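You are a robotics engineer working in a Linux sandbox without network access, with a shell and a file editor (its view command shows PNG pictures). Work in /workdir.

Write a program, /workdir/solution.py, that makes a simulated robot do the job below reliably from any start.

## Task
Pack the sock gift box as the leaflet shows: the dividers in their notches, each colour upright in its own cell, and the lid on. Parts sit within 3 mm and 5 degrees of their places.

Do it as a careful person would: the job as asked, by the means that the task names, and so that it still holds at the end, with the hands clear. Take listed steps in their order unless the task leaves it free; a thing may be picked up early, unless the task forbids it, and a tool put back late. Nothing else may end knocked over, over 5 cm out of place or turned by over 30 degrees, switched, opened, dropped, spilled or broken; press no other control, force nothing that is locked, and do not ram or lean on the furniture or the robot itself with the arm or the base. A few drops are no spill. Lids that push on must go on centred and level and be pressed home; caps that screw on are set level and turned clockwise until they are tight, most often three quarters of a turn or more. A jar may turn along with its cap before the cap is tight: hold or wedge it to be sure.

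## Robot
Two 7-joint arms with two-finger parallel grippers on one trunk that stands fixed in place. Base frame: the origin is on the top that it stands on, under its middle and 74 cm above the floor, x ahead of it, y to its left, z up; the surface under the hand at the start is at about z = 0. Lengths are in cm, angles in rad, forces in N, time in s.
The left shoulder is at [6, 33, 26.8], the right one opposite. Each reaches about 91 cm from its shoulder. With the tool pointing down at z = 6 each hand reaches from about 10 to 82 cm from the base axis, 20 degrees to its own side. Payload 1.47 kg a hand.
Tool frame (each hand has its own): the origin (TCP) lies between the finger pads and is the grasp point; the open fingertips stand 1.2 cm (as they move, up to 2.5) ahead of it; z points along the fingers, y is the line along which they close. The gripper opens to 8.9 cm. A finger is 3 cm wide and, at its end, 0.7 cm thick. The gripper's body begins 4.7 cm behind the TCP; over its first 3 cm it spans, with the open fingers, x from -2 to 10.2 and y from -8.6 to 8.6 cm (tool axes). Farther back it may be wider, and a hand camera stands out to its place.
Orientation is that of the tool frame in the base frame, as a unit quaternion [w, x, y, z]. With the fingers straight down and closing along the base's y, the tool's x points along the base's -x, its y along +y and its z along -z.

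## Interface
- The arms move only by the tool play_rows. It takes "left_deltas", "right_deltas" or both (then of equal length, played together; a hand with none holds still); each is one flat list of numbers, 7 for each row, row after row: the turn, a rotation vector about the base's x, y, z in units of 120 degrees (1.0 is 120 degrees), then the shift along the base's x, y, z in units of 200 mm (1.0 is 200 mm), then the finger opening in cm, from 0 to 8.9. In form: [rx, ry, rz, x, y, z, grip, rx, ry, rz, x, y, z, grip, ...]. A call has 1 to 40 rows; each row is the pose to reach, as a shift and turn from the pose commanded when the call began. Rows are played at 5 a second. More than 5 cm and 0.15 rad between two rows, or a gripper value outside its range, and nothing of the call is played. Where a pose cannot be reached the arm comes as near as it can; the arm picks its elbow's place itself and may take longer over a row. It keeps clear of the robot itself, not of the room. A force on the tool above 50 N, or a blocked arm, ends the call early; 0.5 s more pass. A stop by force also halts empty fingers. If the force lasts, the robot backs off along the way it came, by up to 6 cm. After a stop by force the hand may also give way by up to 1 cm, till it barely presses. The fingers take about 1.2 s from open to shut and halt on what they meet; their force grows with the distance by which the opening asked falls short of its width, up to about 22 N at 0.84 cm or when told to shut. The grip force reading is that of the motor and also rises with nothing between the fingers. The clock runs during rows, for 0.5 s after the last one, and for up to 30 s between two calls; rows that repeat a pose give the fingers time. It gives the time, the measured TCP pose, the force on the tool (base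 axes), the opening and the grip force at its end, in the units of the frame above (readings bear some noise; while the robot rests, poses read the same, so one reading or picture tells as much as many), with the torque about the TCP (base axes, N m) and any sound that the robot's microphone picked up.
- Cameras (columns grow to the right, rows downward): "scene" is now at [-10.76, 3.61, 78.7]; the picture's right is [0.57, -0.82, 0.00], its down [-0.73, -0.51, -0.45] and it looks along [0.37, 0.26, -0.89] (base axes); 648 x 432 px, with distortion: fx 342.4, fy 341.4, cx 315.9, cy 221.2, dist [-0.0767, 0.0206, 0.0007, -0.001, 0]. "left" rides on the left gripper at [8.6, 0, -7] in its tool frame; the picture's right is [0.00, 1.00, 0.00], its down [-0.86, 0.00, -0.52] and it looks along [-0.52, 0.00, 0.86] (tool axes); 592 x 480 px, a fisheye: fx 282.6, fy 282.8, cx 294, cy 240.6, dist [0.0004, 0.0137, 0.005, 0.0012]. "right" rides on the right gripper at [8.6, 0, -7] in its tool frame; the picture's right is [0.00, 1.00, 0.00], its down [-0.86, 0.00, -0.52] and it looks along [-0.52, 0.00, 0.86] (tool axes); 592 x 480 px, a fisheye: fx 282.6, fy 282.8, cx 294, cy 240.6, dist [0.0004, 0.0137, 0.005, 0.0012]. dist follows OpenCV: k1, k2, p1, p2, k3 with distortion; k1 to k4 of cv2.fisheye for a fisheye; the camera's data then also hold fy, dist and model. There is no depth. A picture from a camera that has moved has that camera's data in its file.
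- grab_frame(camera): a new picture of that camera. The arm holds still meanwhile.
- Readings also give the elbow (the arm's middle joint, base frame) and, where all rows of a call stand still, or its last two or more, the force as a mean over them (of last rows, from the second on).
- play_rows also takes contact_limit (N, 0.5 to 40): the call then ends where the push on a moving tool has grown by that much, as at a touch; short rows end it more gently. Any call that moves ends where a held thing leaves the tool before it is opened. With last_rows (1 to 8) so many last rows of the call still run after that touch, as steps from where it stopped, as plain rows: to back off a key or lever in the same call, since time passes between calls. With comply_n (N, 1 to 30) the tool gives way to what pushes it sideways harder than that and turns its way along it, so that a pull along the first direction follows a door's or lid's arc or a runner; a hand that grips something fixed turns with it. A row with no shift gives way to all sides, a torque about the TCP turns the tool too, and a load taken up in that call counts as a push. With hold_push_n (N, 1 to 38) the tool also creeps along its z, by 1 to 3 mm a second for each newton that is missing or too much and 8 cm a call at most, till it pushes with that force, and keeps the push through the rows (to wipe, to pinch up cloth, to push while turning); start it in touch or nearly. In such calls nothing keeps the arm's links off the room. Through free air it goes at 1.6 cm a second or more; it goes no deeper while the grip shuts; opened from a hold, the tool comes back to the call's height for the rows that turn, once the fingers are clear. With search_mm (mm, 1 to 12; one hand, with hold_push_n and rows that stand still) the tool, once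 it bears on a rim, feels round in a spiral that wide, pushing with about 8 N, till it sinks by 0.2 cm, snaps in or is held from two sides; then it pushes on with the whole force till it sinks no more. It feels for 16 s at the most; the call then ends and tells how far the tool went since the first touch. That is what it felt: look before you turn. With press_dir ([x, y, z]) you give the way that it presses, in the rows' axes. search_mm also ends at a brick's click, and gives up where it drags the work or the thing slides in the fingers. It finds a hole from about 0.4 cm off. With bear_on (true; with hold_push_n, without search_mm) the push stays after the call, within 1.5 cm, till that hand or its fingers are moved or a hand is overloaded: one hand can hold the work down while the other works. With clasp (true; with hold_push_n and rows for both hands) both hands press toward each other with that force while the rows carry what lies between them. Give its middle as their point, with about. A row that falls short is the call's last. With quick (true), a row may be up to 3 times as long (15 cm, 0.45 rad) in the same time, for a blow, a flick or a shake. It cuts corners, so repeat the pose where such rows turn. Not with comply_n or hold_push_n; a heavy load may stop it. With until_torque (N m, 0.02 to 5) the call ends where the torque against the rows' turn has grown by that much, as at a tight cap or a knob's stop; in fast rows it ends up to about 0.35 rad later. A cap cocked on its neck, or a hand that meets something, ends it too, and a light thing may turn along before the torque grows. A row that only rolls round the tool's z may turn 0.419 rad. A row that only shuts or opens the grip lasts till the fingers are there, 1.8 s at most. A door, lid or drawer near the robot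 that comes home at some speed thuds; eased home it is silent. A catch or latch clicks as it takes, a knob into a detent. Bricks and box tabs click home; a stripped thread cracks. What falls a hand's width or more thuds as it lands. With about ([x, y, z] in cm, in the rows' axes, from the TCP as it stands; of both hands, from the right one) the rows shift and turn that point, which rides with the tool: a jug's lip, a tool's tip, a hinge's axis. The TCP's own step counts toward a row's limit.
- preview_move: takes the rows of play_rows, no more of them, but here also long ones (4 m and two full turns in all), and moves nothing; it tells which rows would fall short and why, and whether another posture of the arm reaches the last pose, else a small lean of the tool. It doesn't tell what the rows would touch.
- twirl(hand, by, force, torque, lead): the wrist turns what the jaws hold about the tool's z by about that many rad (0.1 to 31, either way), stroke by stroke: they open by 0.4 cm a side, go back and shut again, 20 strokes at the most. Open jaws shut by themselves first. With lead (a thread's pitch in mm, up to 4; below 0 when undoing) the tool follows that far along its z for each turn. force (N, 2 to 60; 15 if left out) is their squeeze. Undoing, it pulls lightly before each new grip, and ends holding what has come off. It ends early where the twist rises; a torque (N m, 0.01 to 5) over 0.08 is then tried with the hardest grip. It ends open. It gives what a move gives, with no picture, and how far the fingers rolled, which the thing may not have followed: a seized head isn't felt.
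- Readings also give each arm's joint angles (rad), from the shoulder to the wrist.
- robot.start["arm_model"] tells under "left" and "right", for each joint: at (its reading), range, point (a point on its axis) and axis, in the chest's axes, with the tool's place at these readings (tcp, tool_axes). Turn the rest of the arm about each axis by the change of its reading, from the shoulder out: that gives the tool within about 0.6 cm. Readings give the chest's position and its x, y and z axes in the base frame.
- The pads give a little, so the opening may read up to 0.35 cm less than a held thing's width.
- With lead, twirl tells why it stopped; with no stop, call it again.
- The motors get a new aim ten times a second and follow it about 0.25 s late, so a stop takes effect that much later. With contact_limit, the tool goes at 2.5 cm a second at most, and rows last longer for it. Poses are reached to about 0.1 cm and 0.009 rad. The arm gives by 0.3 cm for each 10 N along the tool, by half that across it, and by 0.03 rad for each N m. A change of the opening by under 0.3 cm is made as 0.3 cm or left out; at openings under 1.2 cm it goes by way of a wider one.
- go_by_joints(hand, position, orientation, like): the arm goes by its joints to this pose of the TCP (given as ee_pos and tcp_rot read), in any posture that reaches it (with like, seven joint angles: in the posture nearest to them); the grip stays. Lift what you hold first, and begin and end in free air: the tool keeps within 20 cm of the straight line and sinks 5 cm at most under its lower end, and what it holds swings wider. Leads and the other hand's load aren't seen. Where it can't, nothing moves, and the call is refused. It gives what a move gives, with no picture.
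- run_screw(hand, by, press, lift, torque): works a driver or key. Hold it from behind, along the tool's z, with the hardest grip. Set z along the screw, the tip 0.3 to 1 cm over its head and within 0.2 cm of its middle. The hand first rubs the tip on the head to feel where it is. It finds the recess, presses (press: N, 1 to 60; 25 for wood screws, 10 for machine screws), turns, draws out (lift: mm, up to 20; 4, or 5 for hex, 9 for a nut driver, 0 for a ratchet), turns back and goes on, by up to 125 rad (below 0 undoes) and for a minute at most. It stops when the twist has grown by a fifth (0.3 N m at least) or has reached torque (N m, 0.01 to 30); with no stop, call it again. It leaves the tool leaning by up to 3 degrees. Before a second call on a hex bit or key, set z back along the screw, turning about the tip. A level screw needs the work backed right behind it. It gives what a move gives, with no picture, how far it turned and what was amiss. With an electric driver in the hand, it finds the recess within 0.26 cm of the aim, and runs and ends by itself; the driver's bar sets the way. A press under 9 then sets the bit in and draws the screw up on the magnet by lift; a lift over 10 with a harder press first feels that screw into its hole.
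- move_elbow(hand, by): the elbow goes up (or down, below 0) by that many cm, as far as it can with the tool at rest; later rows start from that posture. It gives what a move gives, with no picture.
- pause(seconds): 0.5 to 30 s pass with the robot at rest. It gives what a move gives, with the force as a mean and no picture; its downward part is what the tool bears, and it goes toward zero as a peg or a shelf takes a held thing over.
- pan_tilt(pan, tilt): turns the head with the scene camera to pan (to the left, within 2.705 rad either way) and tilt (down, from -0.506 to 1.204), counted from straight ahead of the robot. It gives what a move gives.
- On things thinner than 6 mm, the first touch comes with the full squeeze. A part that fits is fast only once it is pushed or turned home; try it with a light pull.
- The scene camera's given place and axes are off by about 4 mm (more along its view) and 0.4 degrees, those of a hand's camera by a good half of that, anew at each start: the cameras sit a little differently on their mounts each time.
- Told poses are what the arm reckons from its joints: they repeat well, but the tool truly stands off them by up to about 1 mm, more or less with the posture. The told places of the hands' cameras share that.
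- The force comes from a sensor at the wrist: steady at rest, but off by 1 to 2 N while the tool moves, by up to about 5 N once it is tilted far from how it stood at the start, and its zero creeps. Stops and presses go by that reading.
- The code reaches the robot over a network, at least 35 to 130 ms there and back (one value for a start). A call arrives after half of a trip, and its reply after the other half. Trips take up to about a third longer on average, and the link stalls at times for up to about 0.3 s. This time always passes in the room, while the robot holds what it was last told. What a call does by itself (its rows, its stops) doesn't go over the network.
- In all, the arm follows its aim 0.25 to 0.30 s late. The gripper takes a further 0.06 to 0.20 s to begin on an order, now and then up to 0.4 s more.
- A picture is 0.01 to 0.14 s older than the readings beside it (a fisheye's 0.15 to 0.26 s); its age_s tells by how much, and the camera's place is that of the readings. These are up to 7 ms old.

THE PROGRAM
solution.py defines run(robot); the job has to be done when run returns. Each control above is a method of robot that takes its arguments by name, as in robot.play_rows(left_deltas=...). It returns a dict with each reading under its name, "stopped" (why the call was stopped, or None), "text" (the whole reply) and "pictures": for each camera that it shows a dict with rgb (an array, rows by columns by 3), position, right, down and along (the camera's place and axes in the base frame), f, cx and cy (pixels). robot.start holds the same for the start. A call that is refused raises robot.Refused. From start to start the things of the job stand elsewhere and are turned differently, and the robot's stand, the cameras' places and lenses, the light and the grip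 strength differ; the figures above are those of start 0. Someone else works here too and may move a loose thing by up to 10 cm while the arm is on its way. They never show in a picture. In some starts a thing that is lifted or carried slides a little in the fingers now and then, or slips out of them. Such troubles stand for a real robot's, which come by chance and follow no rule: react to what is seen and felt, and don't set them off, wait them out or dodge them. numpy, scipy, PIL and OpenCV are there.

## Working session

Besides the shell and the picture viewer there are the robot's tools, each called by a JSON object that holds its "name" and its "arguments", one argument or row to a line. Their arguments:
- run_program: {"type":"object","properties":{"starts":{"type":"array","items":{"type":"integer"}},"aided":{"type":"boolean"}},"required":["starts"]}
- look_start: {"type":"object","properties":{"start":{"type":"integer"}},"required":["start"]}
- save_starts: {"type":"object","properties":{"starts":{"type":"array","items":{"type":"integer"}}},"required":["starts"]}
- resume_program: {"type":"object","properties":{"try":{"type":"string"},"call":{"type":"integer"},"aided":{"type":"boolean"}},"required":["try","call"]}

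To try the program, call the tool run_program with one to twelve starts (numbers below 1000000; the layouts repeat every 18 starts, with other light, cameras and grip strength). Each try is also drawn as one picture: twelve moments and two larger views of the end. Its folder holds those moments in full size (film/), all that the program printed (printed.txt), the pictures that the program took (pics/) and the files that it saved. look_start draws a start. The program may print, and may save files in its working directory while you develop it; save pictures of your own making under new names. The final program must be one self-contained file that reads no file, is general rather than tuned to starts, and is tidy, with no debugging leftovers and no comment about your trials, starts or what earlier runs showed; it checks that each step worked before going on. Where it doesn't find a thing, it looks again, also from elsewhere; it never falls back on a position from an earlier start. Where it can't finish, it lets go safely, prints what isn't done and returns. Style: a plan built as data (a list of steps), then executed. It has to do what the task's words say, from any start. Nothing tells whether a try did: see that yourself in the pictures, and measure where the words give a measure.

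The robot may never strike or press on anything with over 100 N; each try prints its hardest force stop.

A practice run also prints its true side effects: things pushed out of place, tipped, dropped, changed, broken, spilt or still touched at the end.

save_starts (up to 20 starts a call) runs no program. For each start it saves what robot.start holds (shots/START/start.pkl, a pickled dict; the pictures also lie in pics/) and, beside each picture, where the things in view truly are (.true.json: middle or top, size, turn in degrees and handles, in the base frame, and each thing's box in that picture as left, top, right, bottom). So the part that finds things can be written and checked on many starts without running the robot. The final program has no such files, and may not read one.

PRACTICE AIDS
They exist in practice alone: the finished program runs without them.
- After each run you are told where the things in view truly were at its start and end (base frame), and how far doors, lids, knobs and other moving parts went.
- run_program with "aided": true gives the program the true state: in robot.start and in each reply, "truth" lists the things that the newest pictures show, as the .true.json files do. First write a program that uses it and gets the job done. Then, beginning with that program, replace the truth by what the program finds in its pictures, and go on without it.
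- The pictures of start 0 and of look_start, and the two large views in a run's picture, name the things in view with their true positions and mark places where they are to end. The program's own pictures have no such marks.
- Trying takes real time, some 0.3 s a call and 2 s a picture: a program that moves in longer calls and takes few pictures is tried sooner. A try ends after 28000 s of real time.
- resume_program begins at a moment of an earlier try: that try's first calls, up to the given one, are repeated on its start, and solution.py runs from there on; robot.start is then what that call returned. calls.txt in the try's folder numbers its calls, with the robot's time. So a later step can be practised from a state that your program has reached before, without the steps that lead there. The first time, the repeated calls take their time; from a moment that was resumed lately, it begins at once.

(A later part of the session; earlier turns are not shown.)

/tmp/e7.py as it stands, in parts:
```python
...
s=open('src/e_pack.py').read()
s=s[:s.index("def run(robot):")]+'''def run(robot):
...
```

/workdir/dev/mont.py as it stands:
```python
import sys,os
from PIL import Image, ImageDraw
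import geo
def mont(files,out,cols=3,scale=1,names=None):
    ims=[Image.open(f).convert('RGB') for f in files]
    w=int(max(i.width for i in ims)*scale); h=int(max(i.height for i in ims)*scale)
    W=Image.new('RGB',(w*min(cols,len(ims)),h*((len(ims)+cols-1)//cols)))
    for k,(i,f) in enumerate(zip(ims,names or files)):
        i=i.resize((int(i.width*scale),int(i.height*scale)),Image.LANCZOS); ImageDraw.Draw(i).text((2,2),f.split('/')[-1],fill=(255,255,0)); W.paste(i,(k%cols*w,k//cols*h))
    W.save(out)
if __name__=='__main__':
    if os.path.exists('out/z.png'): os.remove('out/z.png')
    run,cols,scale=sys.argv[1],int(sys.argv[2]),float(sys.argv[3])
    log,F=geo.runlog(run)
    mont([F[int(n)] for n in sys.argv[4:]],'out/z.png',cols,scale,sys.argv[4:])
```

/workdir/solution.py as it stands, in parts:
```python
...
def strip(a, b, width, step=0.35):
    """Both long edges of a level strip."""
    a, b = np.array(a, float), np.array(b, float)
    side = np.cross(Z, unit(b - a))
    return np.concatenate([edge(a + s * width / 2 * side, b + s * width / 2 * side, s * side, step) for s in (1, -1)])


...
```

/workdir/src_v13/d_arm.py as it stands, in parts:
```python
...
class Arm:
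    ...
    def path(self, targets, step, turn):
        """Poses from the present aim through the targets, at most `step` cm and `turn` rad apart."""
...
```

```bash
cd /workdir && cp solution.py final_v3.py && ls runs/056_start145 && ls dev && cat > /tmp/ends.txt <<'E'
145|25.7,32.0,-90|25.8,32.1,-90|25.7,37.9,-180;25.7,32.1,-180;25.8,26.2,-180|28.5,40.8;28.6,35.0;28.6,29.3;28.6,23.4;22.8,40.8;22.9,35.0;22.9,29.2;22.8,23.4|25.8,32.0,-90
146|23.9,27.4,-79|24.0,27.4,-79|22.9,33.1,-169;24.0,27.4,-169;25.0,21.7,11|25.2,36.3;26.2,30.8;27.3,25.1;28.4,19.5;19.5,35.4;20.6,29.8;21.6,24.1;22.7,18.4|23.9,27.4,-80
147|22.1,15.3,-94|22.2,15.3,86|22.6,21.1,176;21.7,9.6,176;22.2,15.3,176|25.8,23.8;25.3,18.0;24.8,12.2;24.3,6.4;19.9,24.2;19.4,18.4;19.1,12.6;18.6,6.9|22.1,15.3,-95
148|24.7,19.6,-90|24.8,19.7,-90|24.7,13.9,-180;24.7,19.6,-180;24.8,25.4,-180|27.6,28.3;27.7,22.6;27.7,16.8;27.8,11.0;21.8,28.4;21.9,22.5;21.9,16.7;21.9,11.0|24.8,19.6,-90
149|25.7,31.9,-90|25.8,31.9,-90|25.8,37.7,179;25.7,31.8,180;25.7,26.1,0|28.8,40.5;28.6,34.7;28.7,28.9;28.6,23.1;22.9,40.6;22.9,34.8;22.8,29.0;22.7,23.3|25.8,31.8,-91
150|24.5,20.3,-81|24.5,20.3,99|23.6,26.1,-171;25.5,14.6,-171;24.6,20.3,-171|26.0,29.3;26.9,23.7;28.0,17.9;28.8,12.2;20.2,28.5;21.2,22.7;22.1,17.0;23.1,11.2|24.5,20.3,-81
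151|24.0,20.7,-97|24.0,20.7,-97|23.4,15.0,174;24.1,20.7,174;24.7,26.5,173|27.9,29.1;27.3,23.3;26.6,17.5;26.0,11.7;22.1,29.8;21.4,24.1;20.9,18.3;20.3,12.5|24.0,20.8,-97
152|24.2,24.1,-89|24.2,24.1,91|24.0,29.9,-179;24.2,24.1,-179;24.2,18.4,-179|26.9,32.9;27.1,27.0;27.1,21.3;27.2,15.5;21.1,32.9;21.2,27.1;21.3,21.3;21.5,15.4|24.1,24.1,-89
153|23.4,21.2,-92|23.4,21.2,-92|23.5,27.1,178;23.5,21.2,178;23.2,15.5,178|26.5,29.8;26.4,24.1;26.2,18.3;26.1,12.5;20.8,30.0;20.5,24.3;20.5,18.5;20.2,12.7|23.4,21.2,-92
154|25.3,20.1,-98|25.4,20.1,82|26.1,25.8,172;25.4,20.1,173;24.6,14.3,172|29.4,28.4;28.6,22.7;27.9,16.9;27.0,11.0;23.7,29.2;22.9,23.4;22.1,17.7;21.3,11.9|25.3,20.0,-98
155|24.0,20.1,-81|24.1,20.1,99|23.2,25.8,-170;24.1,20.1,-171;25.0,14.4,-170|25.5,29.1;26.5,23.5;27.4,17.7;28.4,12.0;19.8,28.2;20.7,22.5;21.7,16.7;22.7,11.1|24.1,20.0,-81
156|24.1,32.0,-89|24.2,32.1,-89|24.1,32.1,-179;24.1,37.9,-179;24.3,26.2,-179|26.9,40.8;26.9,35.0;27.1,29.1;27.2,23.4;21.2,40.8;21.3,34.9;21.3,29.2;21.4,23.4|24.1,32.1,-90
E
python - <<'E'
import numpy as np
P=lambda s:[np.array(list(map(float,t.split(',')))) for t in s.split(';')]
for l in open('/tmp/ends.txt'):
    n,b,lo,sh,ro,lid=l.strip().split('|'); b=P(b)[0]; a=np.radians(b[2]); R=np.array([[np.cos(a),-np.sin(a)],[np.sin(a),np.cos(a)]])
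    loc=lambda p:(p[:2]-b[:2])@R
    w=lambda d:abs((d+90)%180-90)
    d=[np.linalg.norm(loc(P(lo)[0]))]+[np.linalg.norm(loc(p)-[x,0]) for p,x in zip(sorted(P(sh),key=lambda p:loc(p)[0]),(-5.8,0,5.8))]
    r=[np.linalg.norm(loc(p)-[(k%4-1.5)*5.8,(0.5-k//4)*5.8]) for k,p in enumerate(P(ro))]
    an=[w(P(lo)[0][2]-b[2]),w(P(lid)[0][2]-b[2])]+[w(p[2]-b[2]-90) for p in P(sh)]
    print(n,'div %.1f mm rolls %.1f mm lid %.1f mm angle %d'%(10*max(d),10*max(r),10*np.linalg.norm(loc(P(lid)[0])),max(an)))
E
cat runs/056_start145/printed.txt; grep -il "left the tool" runs/056_*/calls.txt; for s in 145 156; do grep -c pause runs/056_start$s/calls.txt; done; grep -c pause runs/056_*/calls.txt; head -5 runs/056_start145/calls.txt
```

```text
calls.txt
film
film.png
pics
printed.txt
solution.py
ag.py
bad.py
band.py
bd.py
bodygap.py
calls.py
chk.py
cont.py
drop.py
end.py
exp1.py
exp2.py
exp3.py
exp4.py
exp5.py
exp6.py
geo.py
j1.py
j2.py
kin.py
lib.py
lib0.py
m.py
mk.sh
mkd.sh
mm.py
mont.py
moves.py
n.sh
n2.sh
nom.py
off.py
q.py
rcache.py
reach.py
reachtest.py
rfalse.py
rs.sh
rseek.py
shift.py
slide.py
slips.py
story.sh
sub.py
t1.py
t2.py
t_find.py
tband.py
tbox.py
tcal.py
tcol.py
tfind.py
tlid.py
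tlid2.py
tpaper.py
tr.py
tseek.py
tside.py
vfield.py
vseek.py
145 div 1.4 mm rolls 2.0 mm lid 1.0 mm angle 0
146 div 1.1 mm rolls 2.2 mm lid 0.0 mm angle 1
147 div 1.0 mm rolls 2.0 mm lid 0.0 mm angle 1
148 div 1.4 mm rolls 2.2 mm lid 1.0 mm angle 0
149 div 1.0 mm rolls 2.2 mm lid 1.4 mm angle 1
150 div 1.0 mm rolls 1.8 mm lid 0.0 mm angle 0
151 div 1.2 mm rolls 2.5 mm lid 1.0 mm angle 1
152 div 1.4 mm rolls 1.6 mm lid 1.0 mm angle 0
153 div 1.5 mm rolls 1.4 mm lid 0.0 mm angle 0
154 div 1.2 mm rolls 1.5 mm lid 1.0 mm angle 1
155 div 1.1 mm rolls 2.1 mm lid 1.4 mm angle 1
156 div 1.4 mm rolls 2.1 mm lid 1.0 mm angle 1
The box is packed and closed.
2
0
runs/056_start145/calls.txt:2
runs/056_start146/calls.txt:0
runs/056_start147/calls.txt:1
runs/056_start148/calls.txt:0
runs/056_start149/calls.txt:0
runs/056_start150/calls.txt:1
runs/056_start151/calls.txt:0
runs/056_start152/calls.txt:0
runs/056_start153/calls.txt:0
runs/056_start154/calls.txt:0
runs/056_start155/calls.txt:0
runs/056_start156/calls.txt:0
1 1.4 s play_rows
2 4.9 s go_by_joints
3 5.9 s go_by_joints
4 10.1 s go_by_joints
5 11.2 s pan_tilt
```

View /workdir/runs/056_start145/film.png

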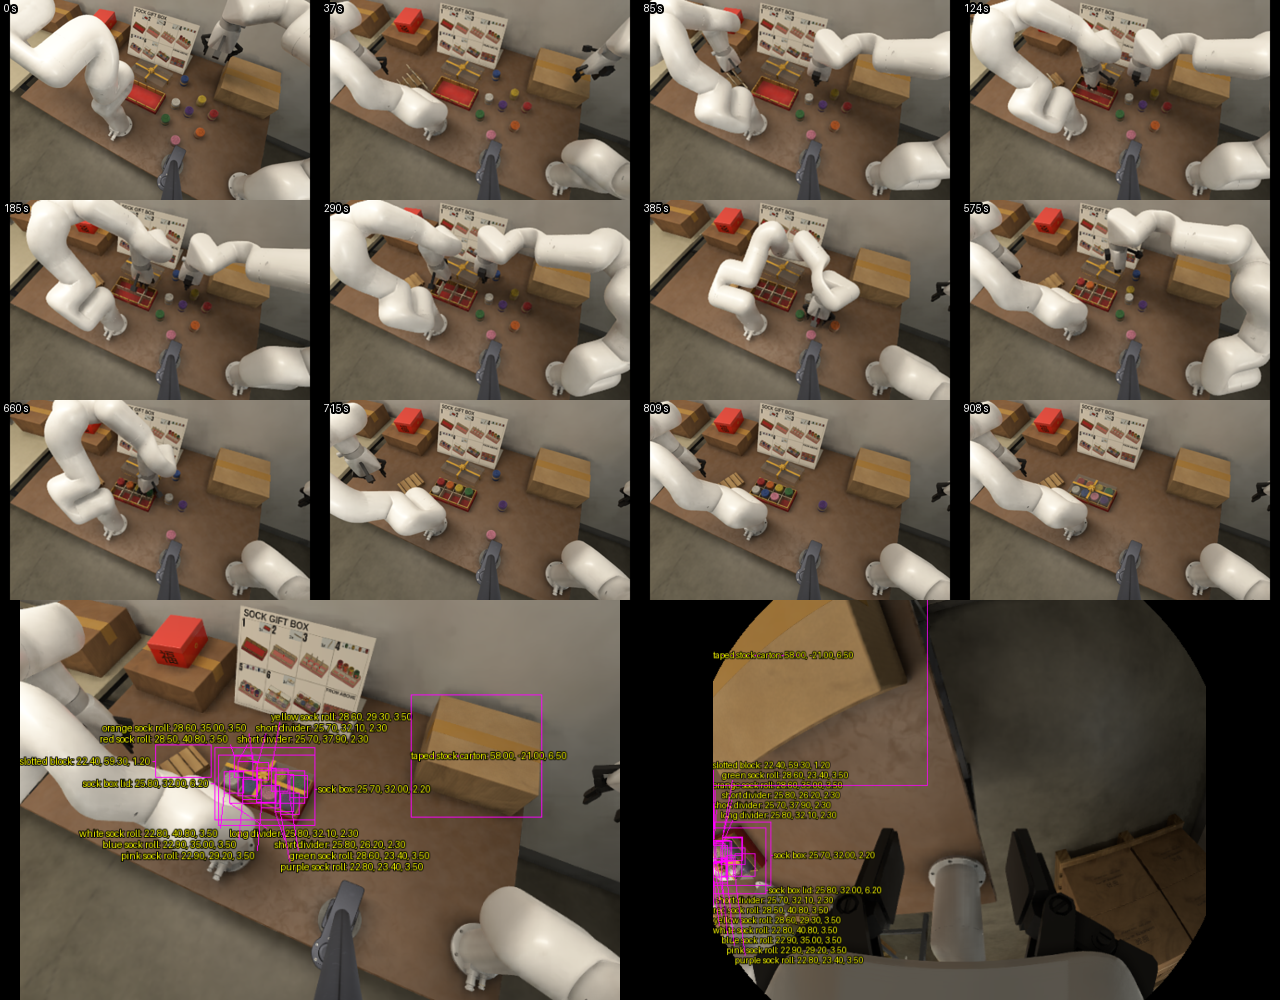

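```bash
cd /workdir && for s in 145 147 150; do echo == $s; grep -n -B4 -A3 pause runs/056_start$s/calls.txt | cut -d- -f2- | tr '\n' ';'; echo; done; ls runs/056_start145/pics | grep png | tr '\n' ' '; echo; cat dev/mm.py; cat runs/056_start145/pics/$(ls runs/056_start145/pics | grep json | sed -n 20p) | head -c 700; echo; for s in 145 146 147 148 149 150 151 152 153 154 155 156; do echo $s $(grep -c go_by_joints runs/056_start$s/calls.txt) $(grep -c grab_frame runs/056_start$s/calls.txt) $(grep -c preview runs/056_start$s/calls.txt); done
```

```text
== 145
238 426.3 s grab_frame;239 429.0 s play_rows;240 431.0 s play_rows;241 431.1 s grab_frame;242:242 433.2 s pause;243 434.5 s play_rows;244 435.7 s play_rows;245 438.5 s play_rows;-;291 528.2 s grab_frame;292 530.1 s play_rows;293 533.0 s play_rows;294 535.2 s play_rows;295:295 537.3 s pause;296 538.9 s play_rows;297 540.1 s play_rows;298 541.9 s play_rows;
== 147
173 342.5 s preview_move;174 348.9 s play_rows;175 351.6 s play_rows;176 351.7 s grab_frame;177:177 353.9 s pause;178 355.1 s play_rows;179 356.2 s play_rows;180 358.2 s play_rows;
== 150
205 430.3 s grab_frame;206 433.2 s play_rows;207 435.5 s play_rows;208 435.6 s grab_frame;209:209 437.8 s pause;210 439.0 s play_rows;211 440.2 s play_rows;212 443.1 s play_rows;
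000_left.png 000_right.png 000_scene.png 008_scene.png 011_right.png 013_right.png 016_right.png 018_right.png 025_left.png 027_left.png 030_left.png 032_left.png 035_scene.png 036_scene.png 038_left.png 048_left.png 051_left.png 058_left.png 059_right.png 074_left.png 075_right.png 086_left.png 089_left.png 095_left.png 096_right.png 110_left.png 111_right.png 122_left.png 125_left.png 131_left.png 132_right.png 134_left.png 135_right.png 148_left.png 149_right.png 159_left.png 163_left.png 168_left.png 169_right.png 182_left.png 183_right.png 186_scene.png 226_right.png 240_scene.png 250_left.png 254_left.png 259_left.png 266_left.png 269_scene.png 274_right.png 277_right.png 288_right.png 291_right.png 295_right.png 305_right.png 308_right.png 314_right.png 320_right.png 322_scene.png 327_right.png 330_right.png 342_left.png 345_left.png 352_right.png 358_left.png 361_left.png 367_left.png 373_left.png 376_scene.png 381_left.png 384_left.png 389_left.png 396_left.png 399_scene.png 404_left.png 407_left.png 412_left.png 419_left.png 421_scene.png 428_left.png 431_left.png 436_left.png 443_left.png 446_scene.png 451_right.png 454_right.png 459_right.png 465_right.png 469_scene.png 474_right.png 477_right.png 482_right.png 488_right.png 494_left.png 496_scene.png 501_left.png 504_left.png 509_left.png 516_left.png 
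import sys; sys.path.insert(0,'dev')
import geo,os
from mont import mont
if os.path.exists('out/z.png'): os.remove('out/z.png')
fs=[geo.runlog(a.split(':')[0])[1][int(a.split(':')[1])] for a in sys.argv[3:]]
mont(fs,'out/z.png',int(sys.argv[1]),float(sys.argv[2]),sys.argv[3:])
{"position": [26.61, 21.42, 18.72], "right": [-0.9999, 0.0142, -0.0013], "down": [0.0115, 0.8548, 0.5189], "along": [0.0085, 0.5188, -0.8549], "f": 282.6, "cx": 294.0, "cy": 240.6, "fy": 282.8, "dist": [0.0004, 0.0137, 0.005, 0.0012], "model": "fisheye", "age_s": 0.214}
145 15 96 86
146 14 82 47
147 13 90 36
148 13 82 27
149 13 85 52
150 13 86 36
151 10 86 27
152 13 82 29
153 11 82 27
154 11 82 27
155 13 83 31
156 14 87 76
```

```bash
cd /workdir && for s in 147 149 150 156 146; do echo == $s; ls runs/056_start$s/pics | grep png | sed 's/.png//; s/_left/L/; s/_right/R/; s/_scene/S/' | tr '\n' ' '; echo; done
python - <<'E'
import sys; sys.path.insert(0,'dev')
from mont import mont
n='186_scene 226_right 240_scene 250_left 254_left 259_left 266_left 269_scene 274_right 277_right 288_right 291_right 295_right 305_right 308_right 314_right 320_right 322_scene 327_right 330_right'.split()
mont([f'runs/056_start145/pics/{a}.png' for a in n],'out/z145.png',5,0.55,n)
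E
sed -n 160,245p runs/056_start145/calls.txt | grep -v preview | tr '\n' ';'
```

```text
== 147
000L 000R 000S 009S 012R 014R 017R 019R 026L 028L 031L 033L 036S 037S 039L 049L 052L 061L 062R 074L 075R 078L 079R 092L 093R 104L 108L 114L 115R 129L 130R 140L 144L 150L 151R 163L 164R 174L 178L 183L 184R 196L 197R 202S 209R 219R 222R 225R 235R 238R 244R 250R 255S 260R 263R 269R 275R 278S 283R 286R 291R 298R 300S 305R 308R 313R 320R 322S 327R 330R 335R 342R 345S 351R 354R 359R 366R 369S 374R 377R 382R 389R 391S 396R 399R 404R 411R 414R 417S 422L 425L 430L 437L 
== 149
000L 000R 000S 008S 011R 013R 016R 018R 025L 027L 030L 032L 035S 036S 038L 048L 051L 058L 059R 073L 074R 088L 092L 098L 099R 112L 113R 124L 127L 133L 134R 147L 148R 158L 162L 167L 168R 181L 182R 186S 209R 223S 228L 231L 237L 243L 247S 252R 255R 261R 267R 269S 275R 278R 283R 290R 292S 298L 301L 306L 313L 315S 320L 323L 328L 335L 338S 345L 348L 353L 360L 363S 368R 371R 376R 383R 386S 391R 394R 399R 406R 410L 412L 414S 419L 422L 427L 434L 
== 150
000L 000R 000S 008S 011R 013R 016R 018R 025L 027L 030L 032L 035S 036S 038L 048L 052L 058L 059R 075L 076R 087L 091L 097L 098R 111L 112R 123L 126L 132L 133R 147L 148R 161L 164L 170L 171R 184L 185R 190S 195R 198R 204R 211R 213S 218R 221R 227R 233R 236S 242R 245R 256R 263R 270R 273R 279R 285R 287S 292R 295R 300R 307R 309S 314R 317R 322R 329R 332S 337L 340L 345L 352L 355S 360R 363R 368R 375R 378S 383R 386R 391R 398R 401R 405S 410L 413L 418L 425L 
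== 156
000L 000R 000S 009S 012R 014R 017R 019R 026L 028L 031L 033L 036S 037S 039L 049L 052L 059L 060R 075L 076R 086L 089L 095L 096R 099L 100R 113L 114R 125L 128L 134L 135R 147L 148R 159L 162L 168L 169R 181L 182R 187S 225R 238S 243L 246L 252L 258L 262S 267R 270R 276R 282R 284S 289L 292L 298L 304L 307S 319L 322L 327L 334L 337S 342L 345L 350L 357L 360S 369L 372L 377L 384L 387S 392R 395R 400R 407R 409S 414R 417R 422R 429R 434L 436S 445L 448L 453L 455L 462L 
== 146
000L 000R 000S 008S 011R 013R 016R 018R 025L 027L 030L 032L 035S 036S 038L 048L 051L 058L 059R 075L 076R 090L 093L 099L 100R 113L 114R 127L 130L 136L 137R 151L 152R 167L 170L 176L 177R 190L 191R 196S 203R 206R 213R 220R 223S 228R 231R 237R 243R 246S 251R 254R 260R 266R 268S 273R 276R 281R 288R 291S 303L 306L 311L 318L 321S 326R 329R 334R 341R 343S 348R 351R 356R 363R 366S 371R 374R 379R 386R 392L 394S 401L 404L 409L 416L 
192 331.6 s play_rows;193 335.0 s play_rows;194 335.0 s grab_frame;195 337.8 s play_rows;196 340.0 s play_rows;197 341.8 s play_rows;198 344.6 s play_rows;199 347.3 s play_rows;200 350.4 s play_rows;201 354.0 s play_rows;202 355.4 s play_rows;203 357.0 s play_rows;204 359.2 s play_rows;205 364.2 s play_rows;206 364.3 s grab_frame;214 376.7 s play_rows;215 379.8 s play_rows;216 379.8 s grab_frame;217 382.6 s play_rows;218 384.8 s play_rows;219 384.9 s grab_frame;220 386.8 s play_rows;221 389.6 s play_rows;222 394.0 s play_rows;223 395.6 s play_rows;224 395.7 s grab_frame;225 398.5 s play_rows;226 404.6 s play_rows;227 406.0 s play_rows;228 407.4 s play_rows;229 409.4 s play_rows;230 409.5 s grab_frame;231 413.1 s play_rows;232 414.4 s go_by_joints;233 414.4 s grab_frame;236 423.2 s play_rows;237 426.2 s play_rows;238 426.3 s grab_frame;239 429.0 s play_rows;240 431.0 s play_rows;241 431.1 s grab_frame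;242 433.2 s pause;243 434.5 s play_rows;244 435.7 s play_rows;245 438.5 s play_rows;
```

View /workdir/out/z145.png

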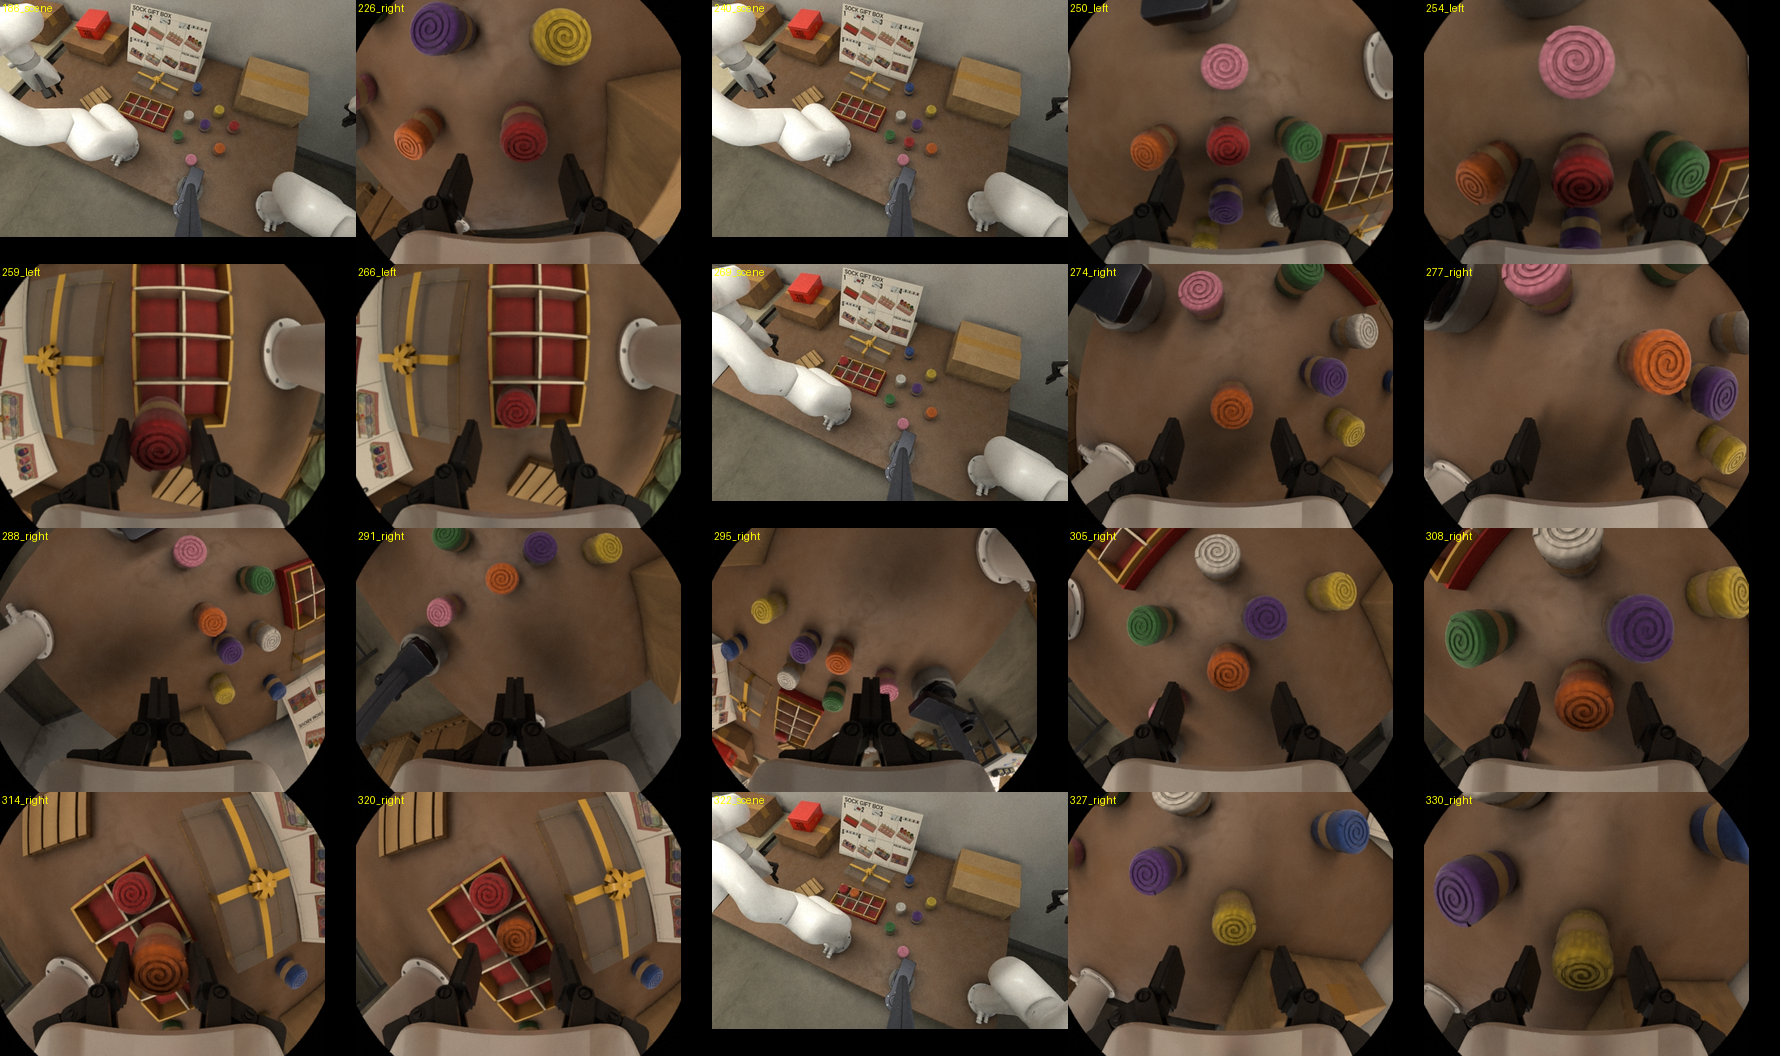

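```bash
cd /workdir && python - <<'E'
import sys; sys.path.insert(0,'dev')
from mont import mont
import glob
def g(s,ns): return [glob.glob(f'runs/056_start{s}/pics/{n}_*.png')[0] for n in ns.split()],[f'{s}:{n}' for n in ns.split()]
fs,ls=[],[]
for s,ns in (145,'330 342 345 352 358 361 367 373 376 381'),(147,'202 209 219 222 225'),(147,'235 238 244 250 255'),(150,'236 242 245 256 263'):
    a,b=g(s,ns); fs+=a; ls+=b
mont(fs,'out/z2.png',5,0.55,ls)
E
sed -n 266,325p runs/056_start145/calls.txt | grep -v preview | tr '\n' ';'
```

```text
266 476.2 s play_rows;267 476.3 s grab_frame;268 479.0 s play_rows;269 481.2 s play_rows;270 481.3 s grab_frame;271 483.2 s play_rows;272 486.0 s play_rows;273 489.4 s play_rows;274 491.1 s play_rows;275 491.1 s grab_frame;276 493.8 s play_rows;277 500.0 s play_rows;278 501.4 s play_rows;279 503.1 s play_rows;280 505.1 s play_rows;281 505.1 s grab_frame;282 513.5 s play_rows;283 513.5 s grab_frame;286 520.4 s play_rows;287 523.2 s play_rows;288 523.2 s grab_frame;289 526.0 s play_rows;290 528.2 s play_rows;291 528.2 s grab_frame;292 530.1 s play_rows;293 533.0 s play_rows;294 535.2 s play_rows;295 537.3 s pause;296 538.9 s play_rows;297 540.1 s play_rows;298 541.9 s play_rows;299 548.3 s play_rows;301 554.3 s play_rows;302 554.3 s grab_frame;304 559.5 s play_rows;305 559.6 s grab_frame;306 564.8 s play_rows;307 566.9 s play_rows;308 568.1 s go_by_joints;310 574.6 s play_rows;311 574.7 s grab_frame;312 581.5 s play_rows;315 589.2 s play_rows;316 592.2 s play_rows;317 592.3 s grab_frame;318 595.0 s play_rows;319 597.2 s play_rows;320 597.3 s grab_frame;321 599.2 s play_rows;322 602.0 s play_rows;323 604.7 s play_rows;324 606.3 s play_rows;325 606.4 s grab_frame;
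```

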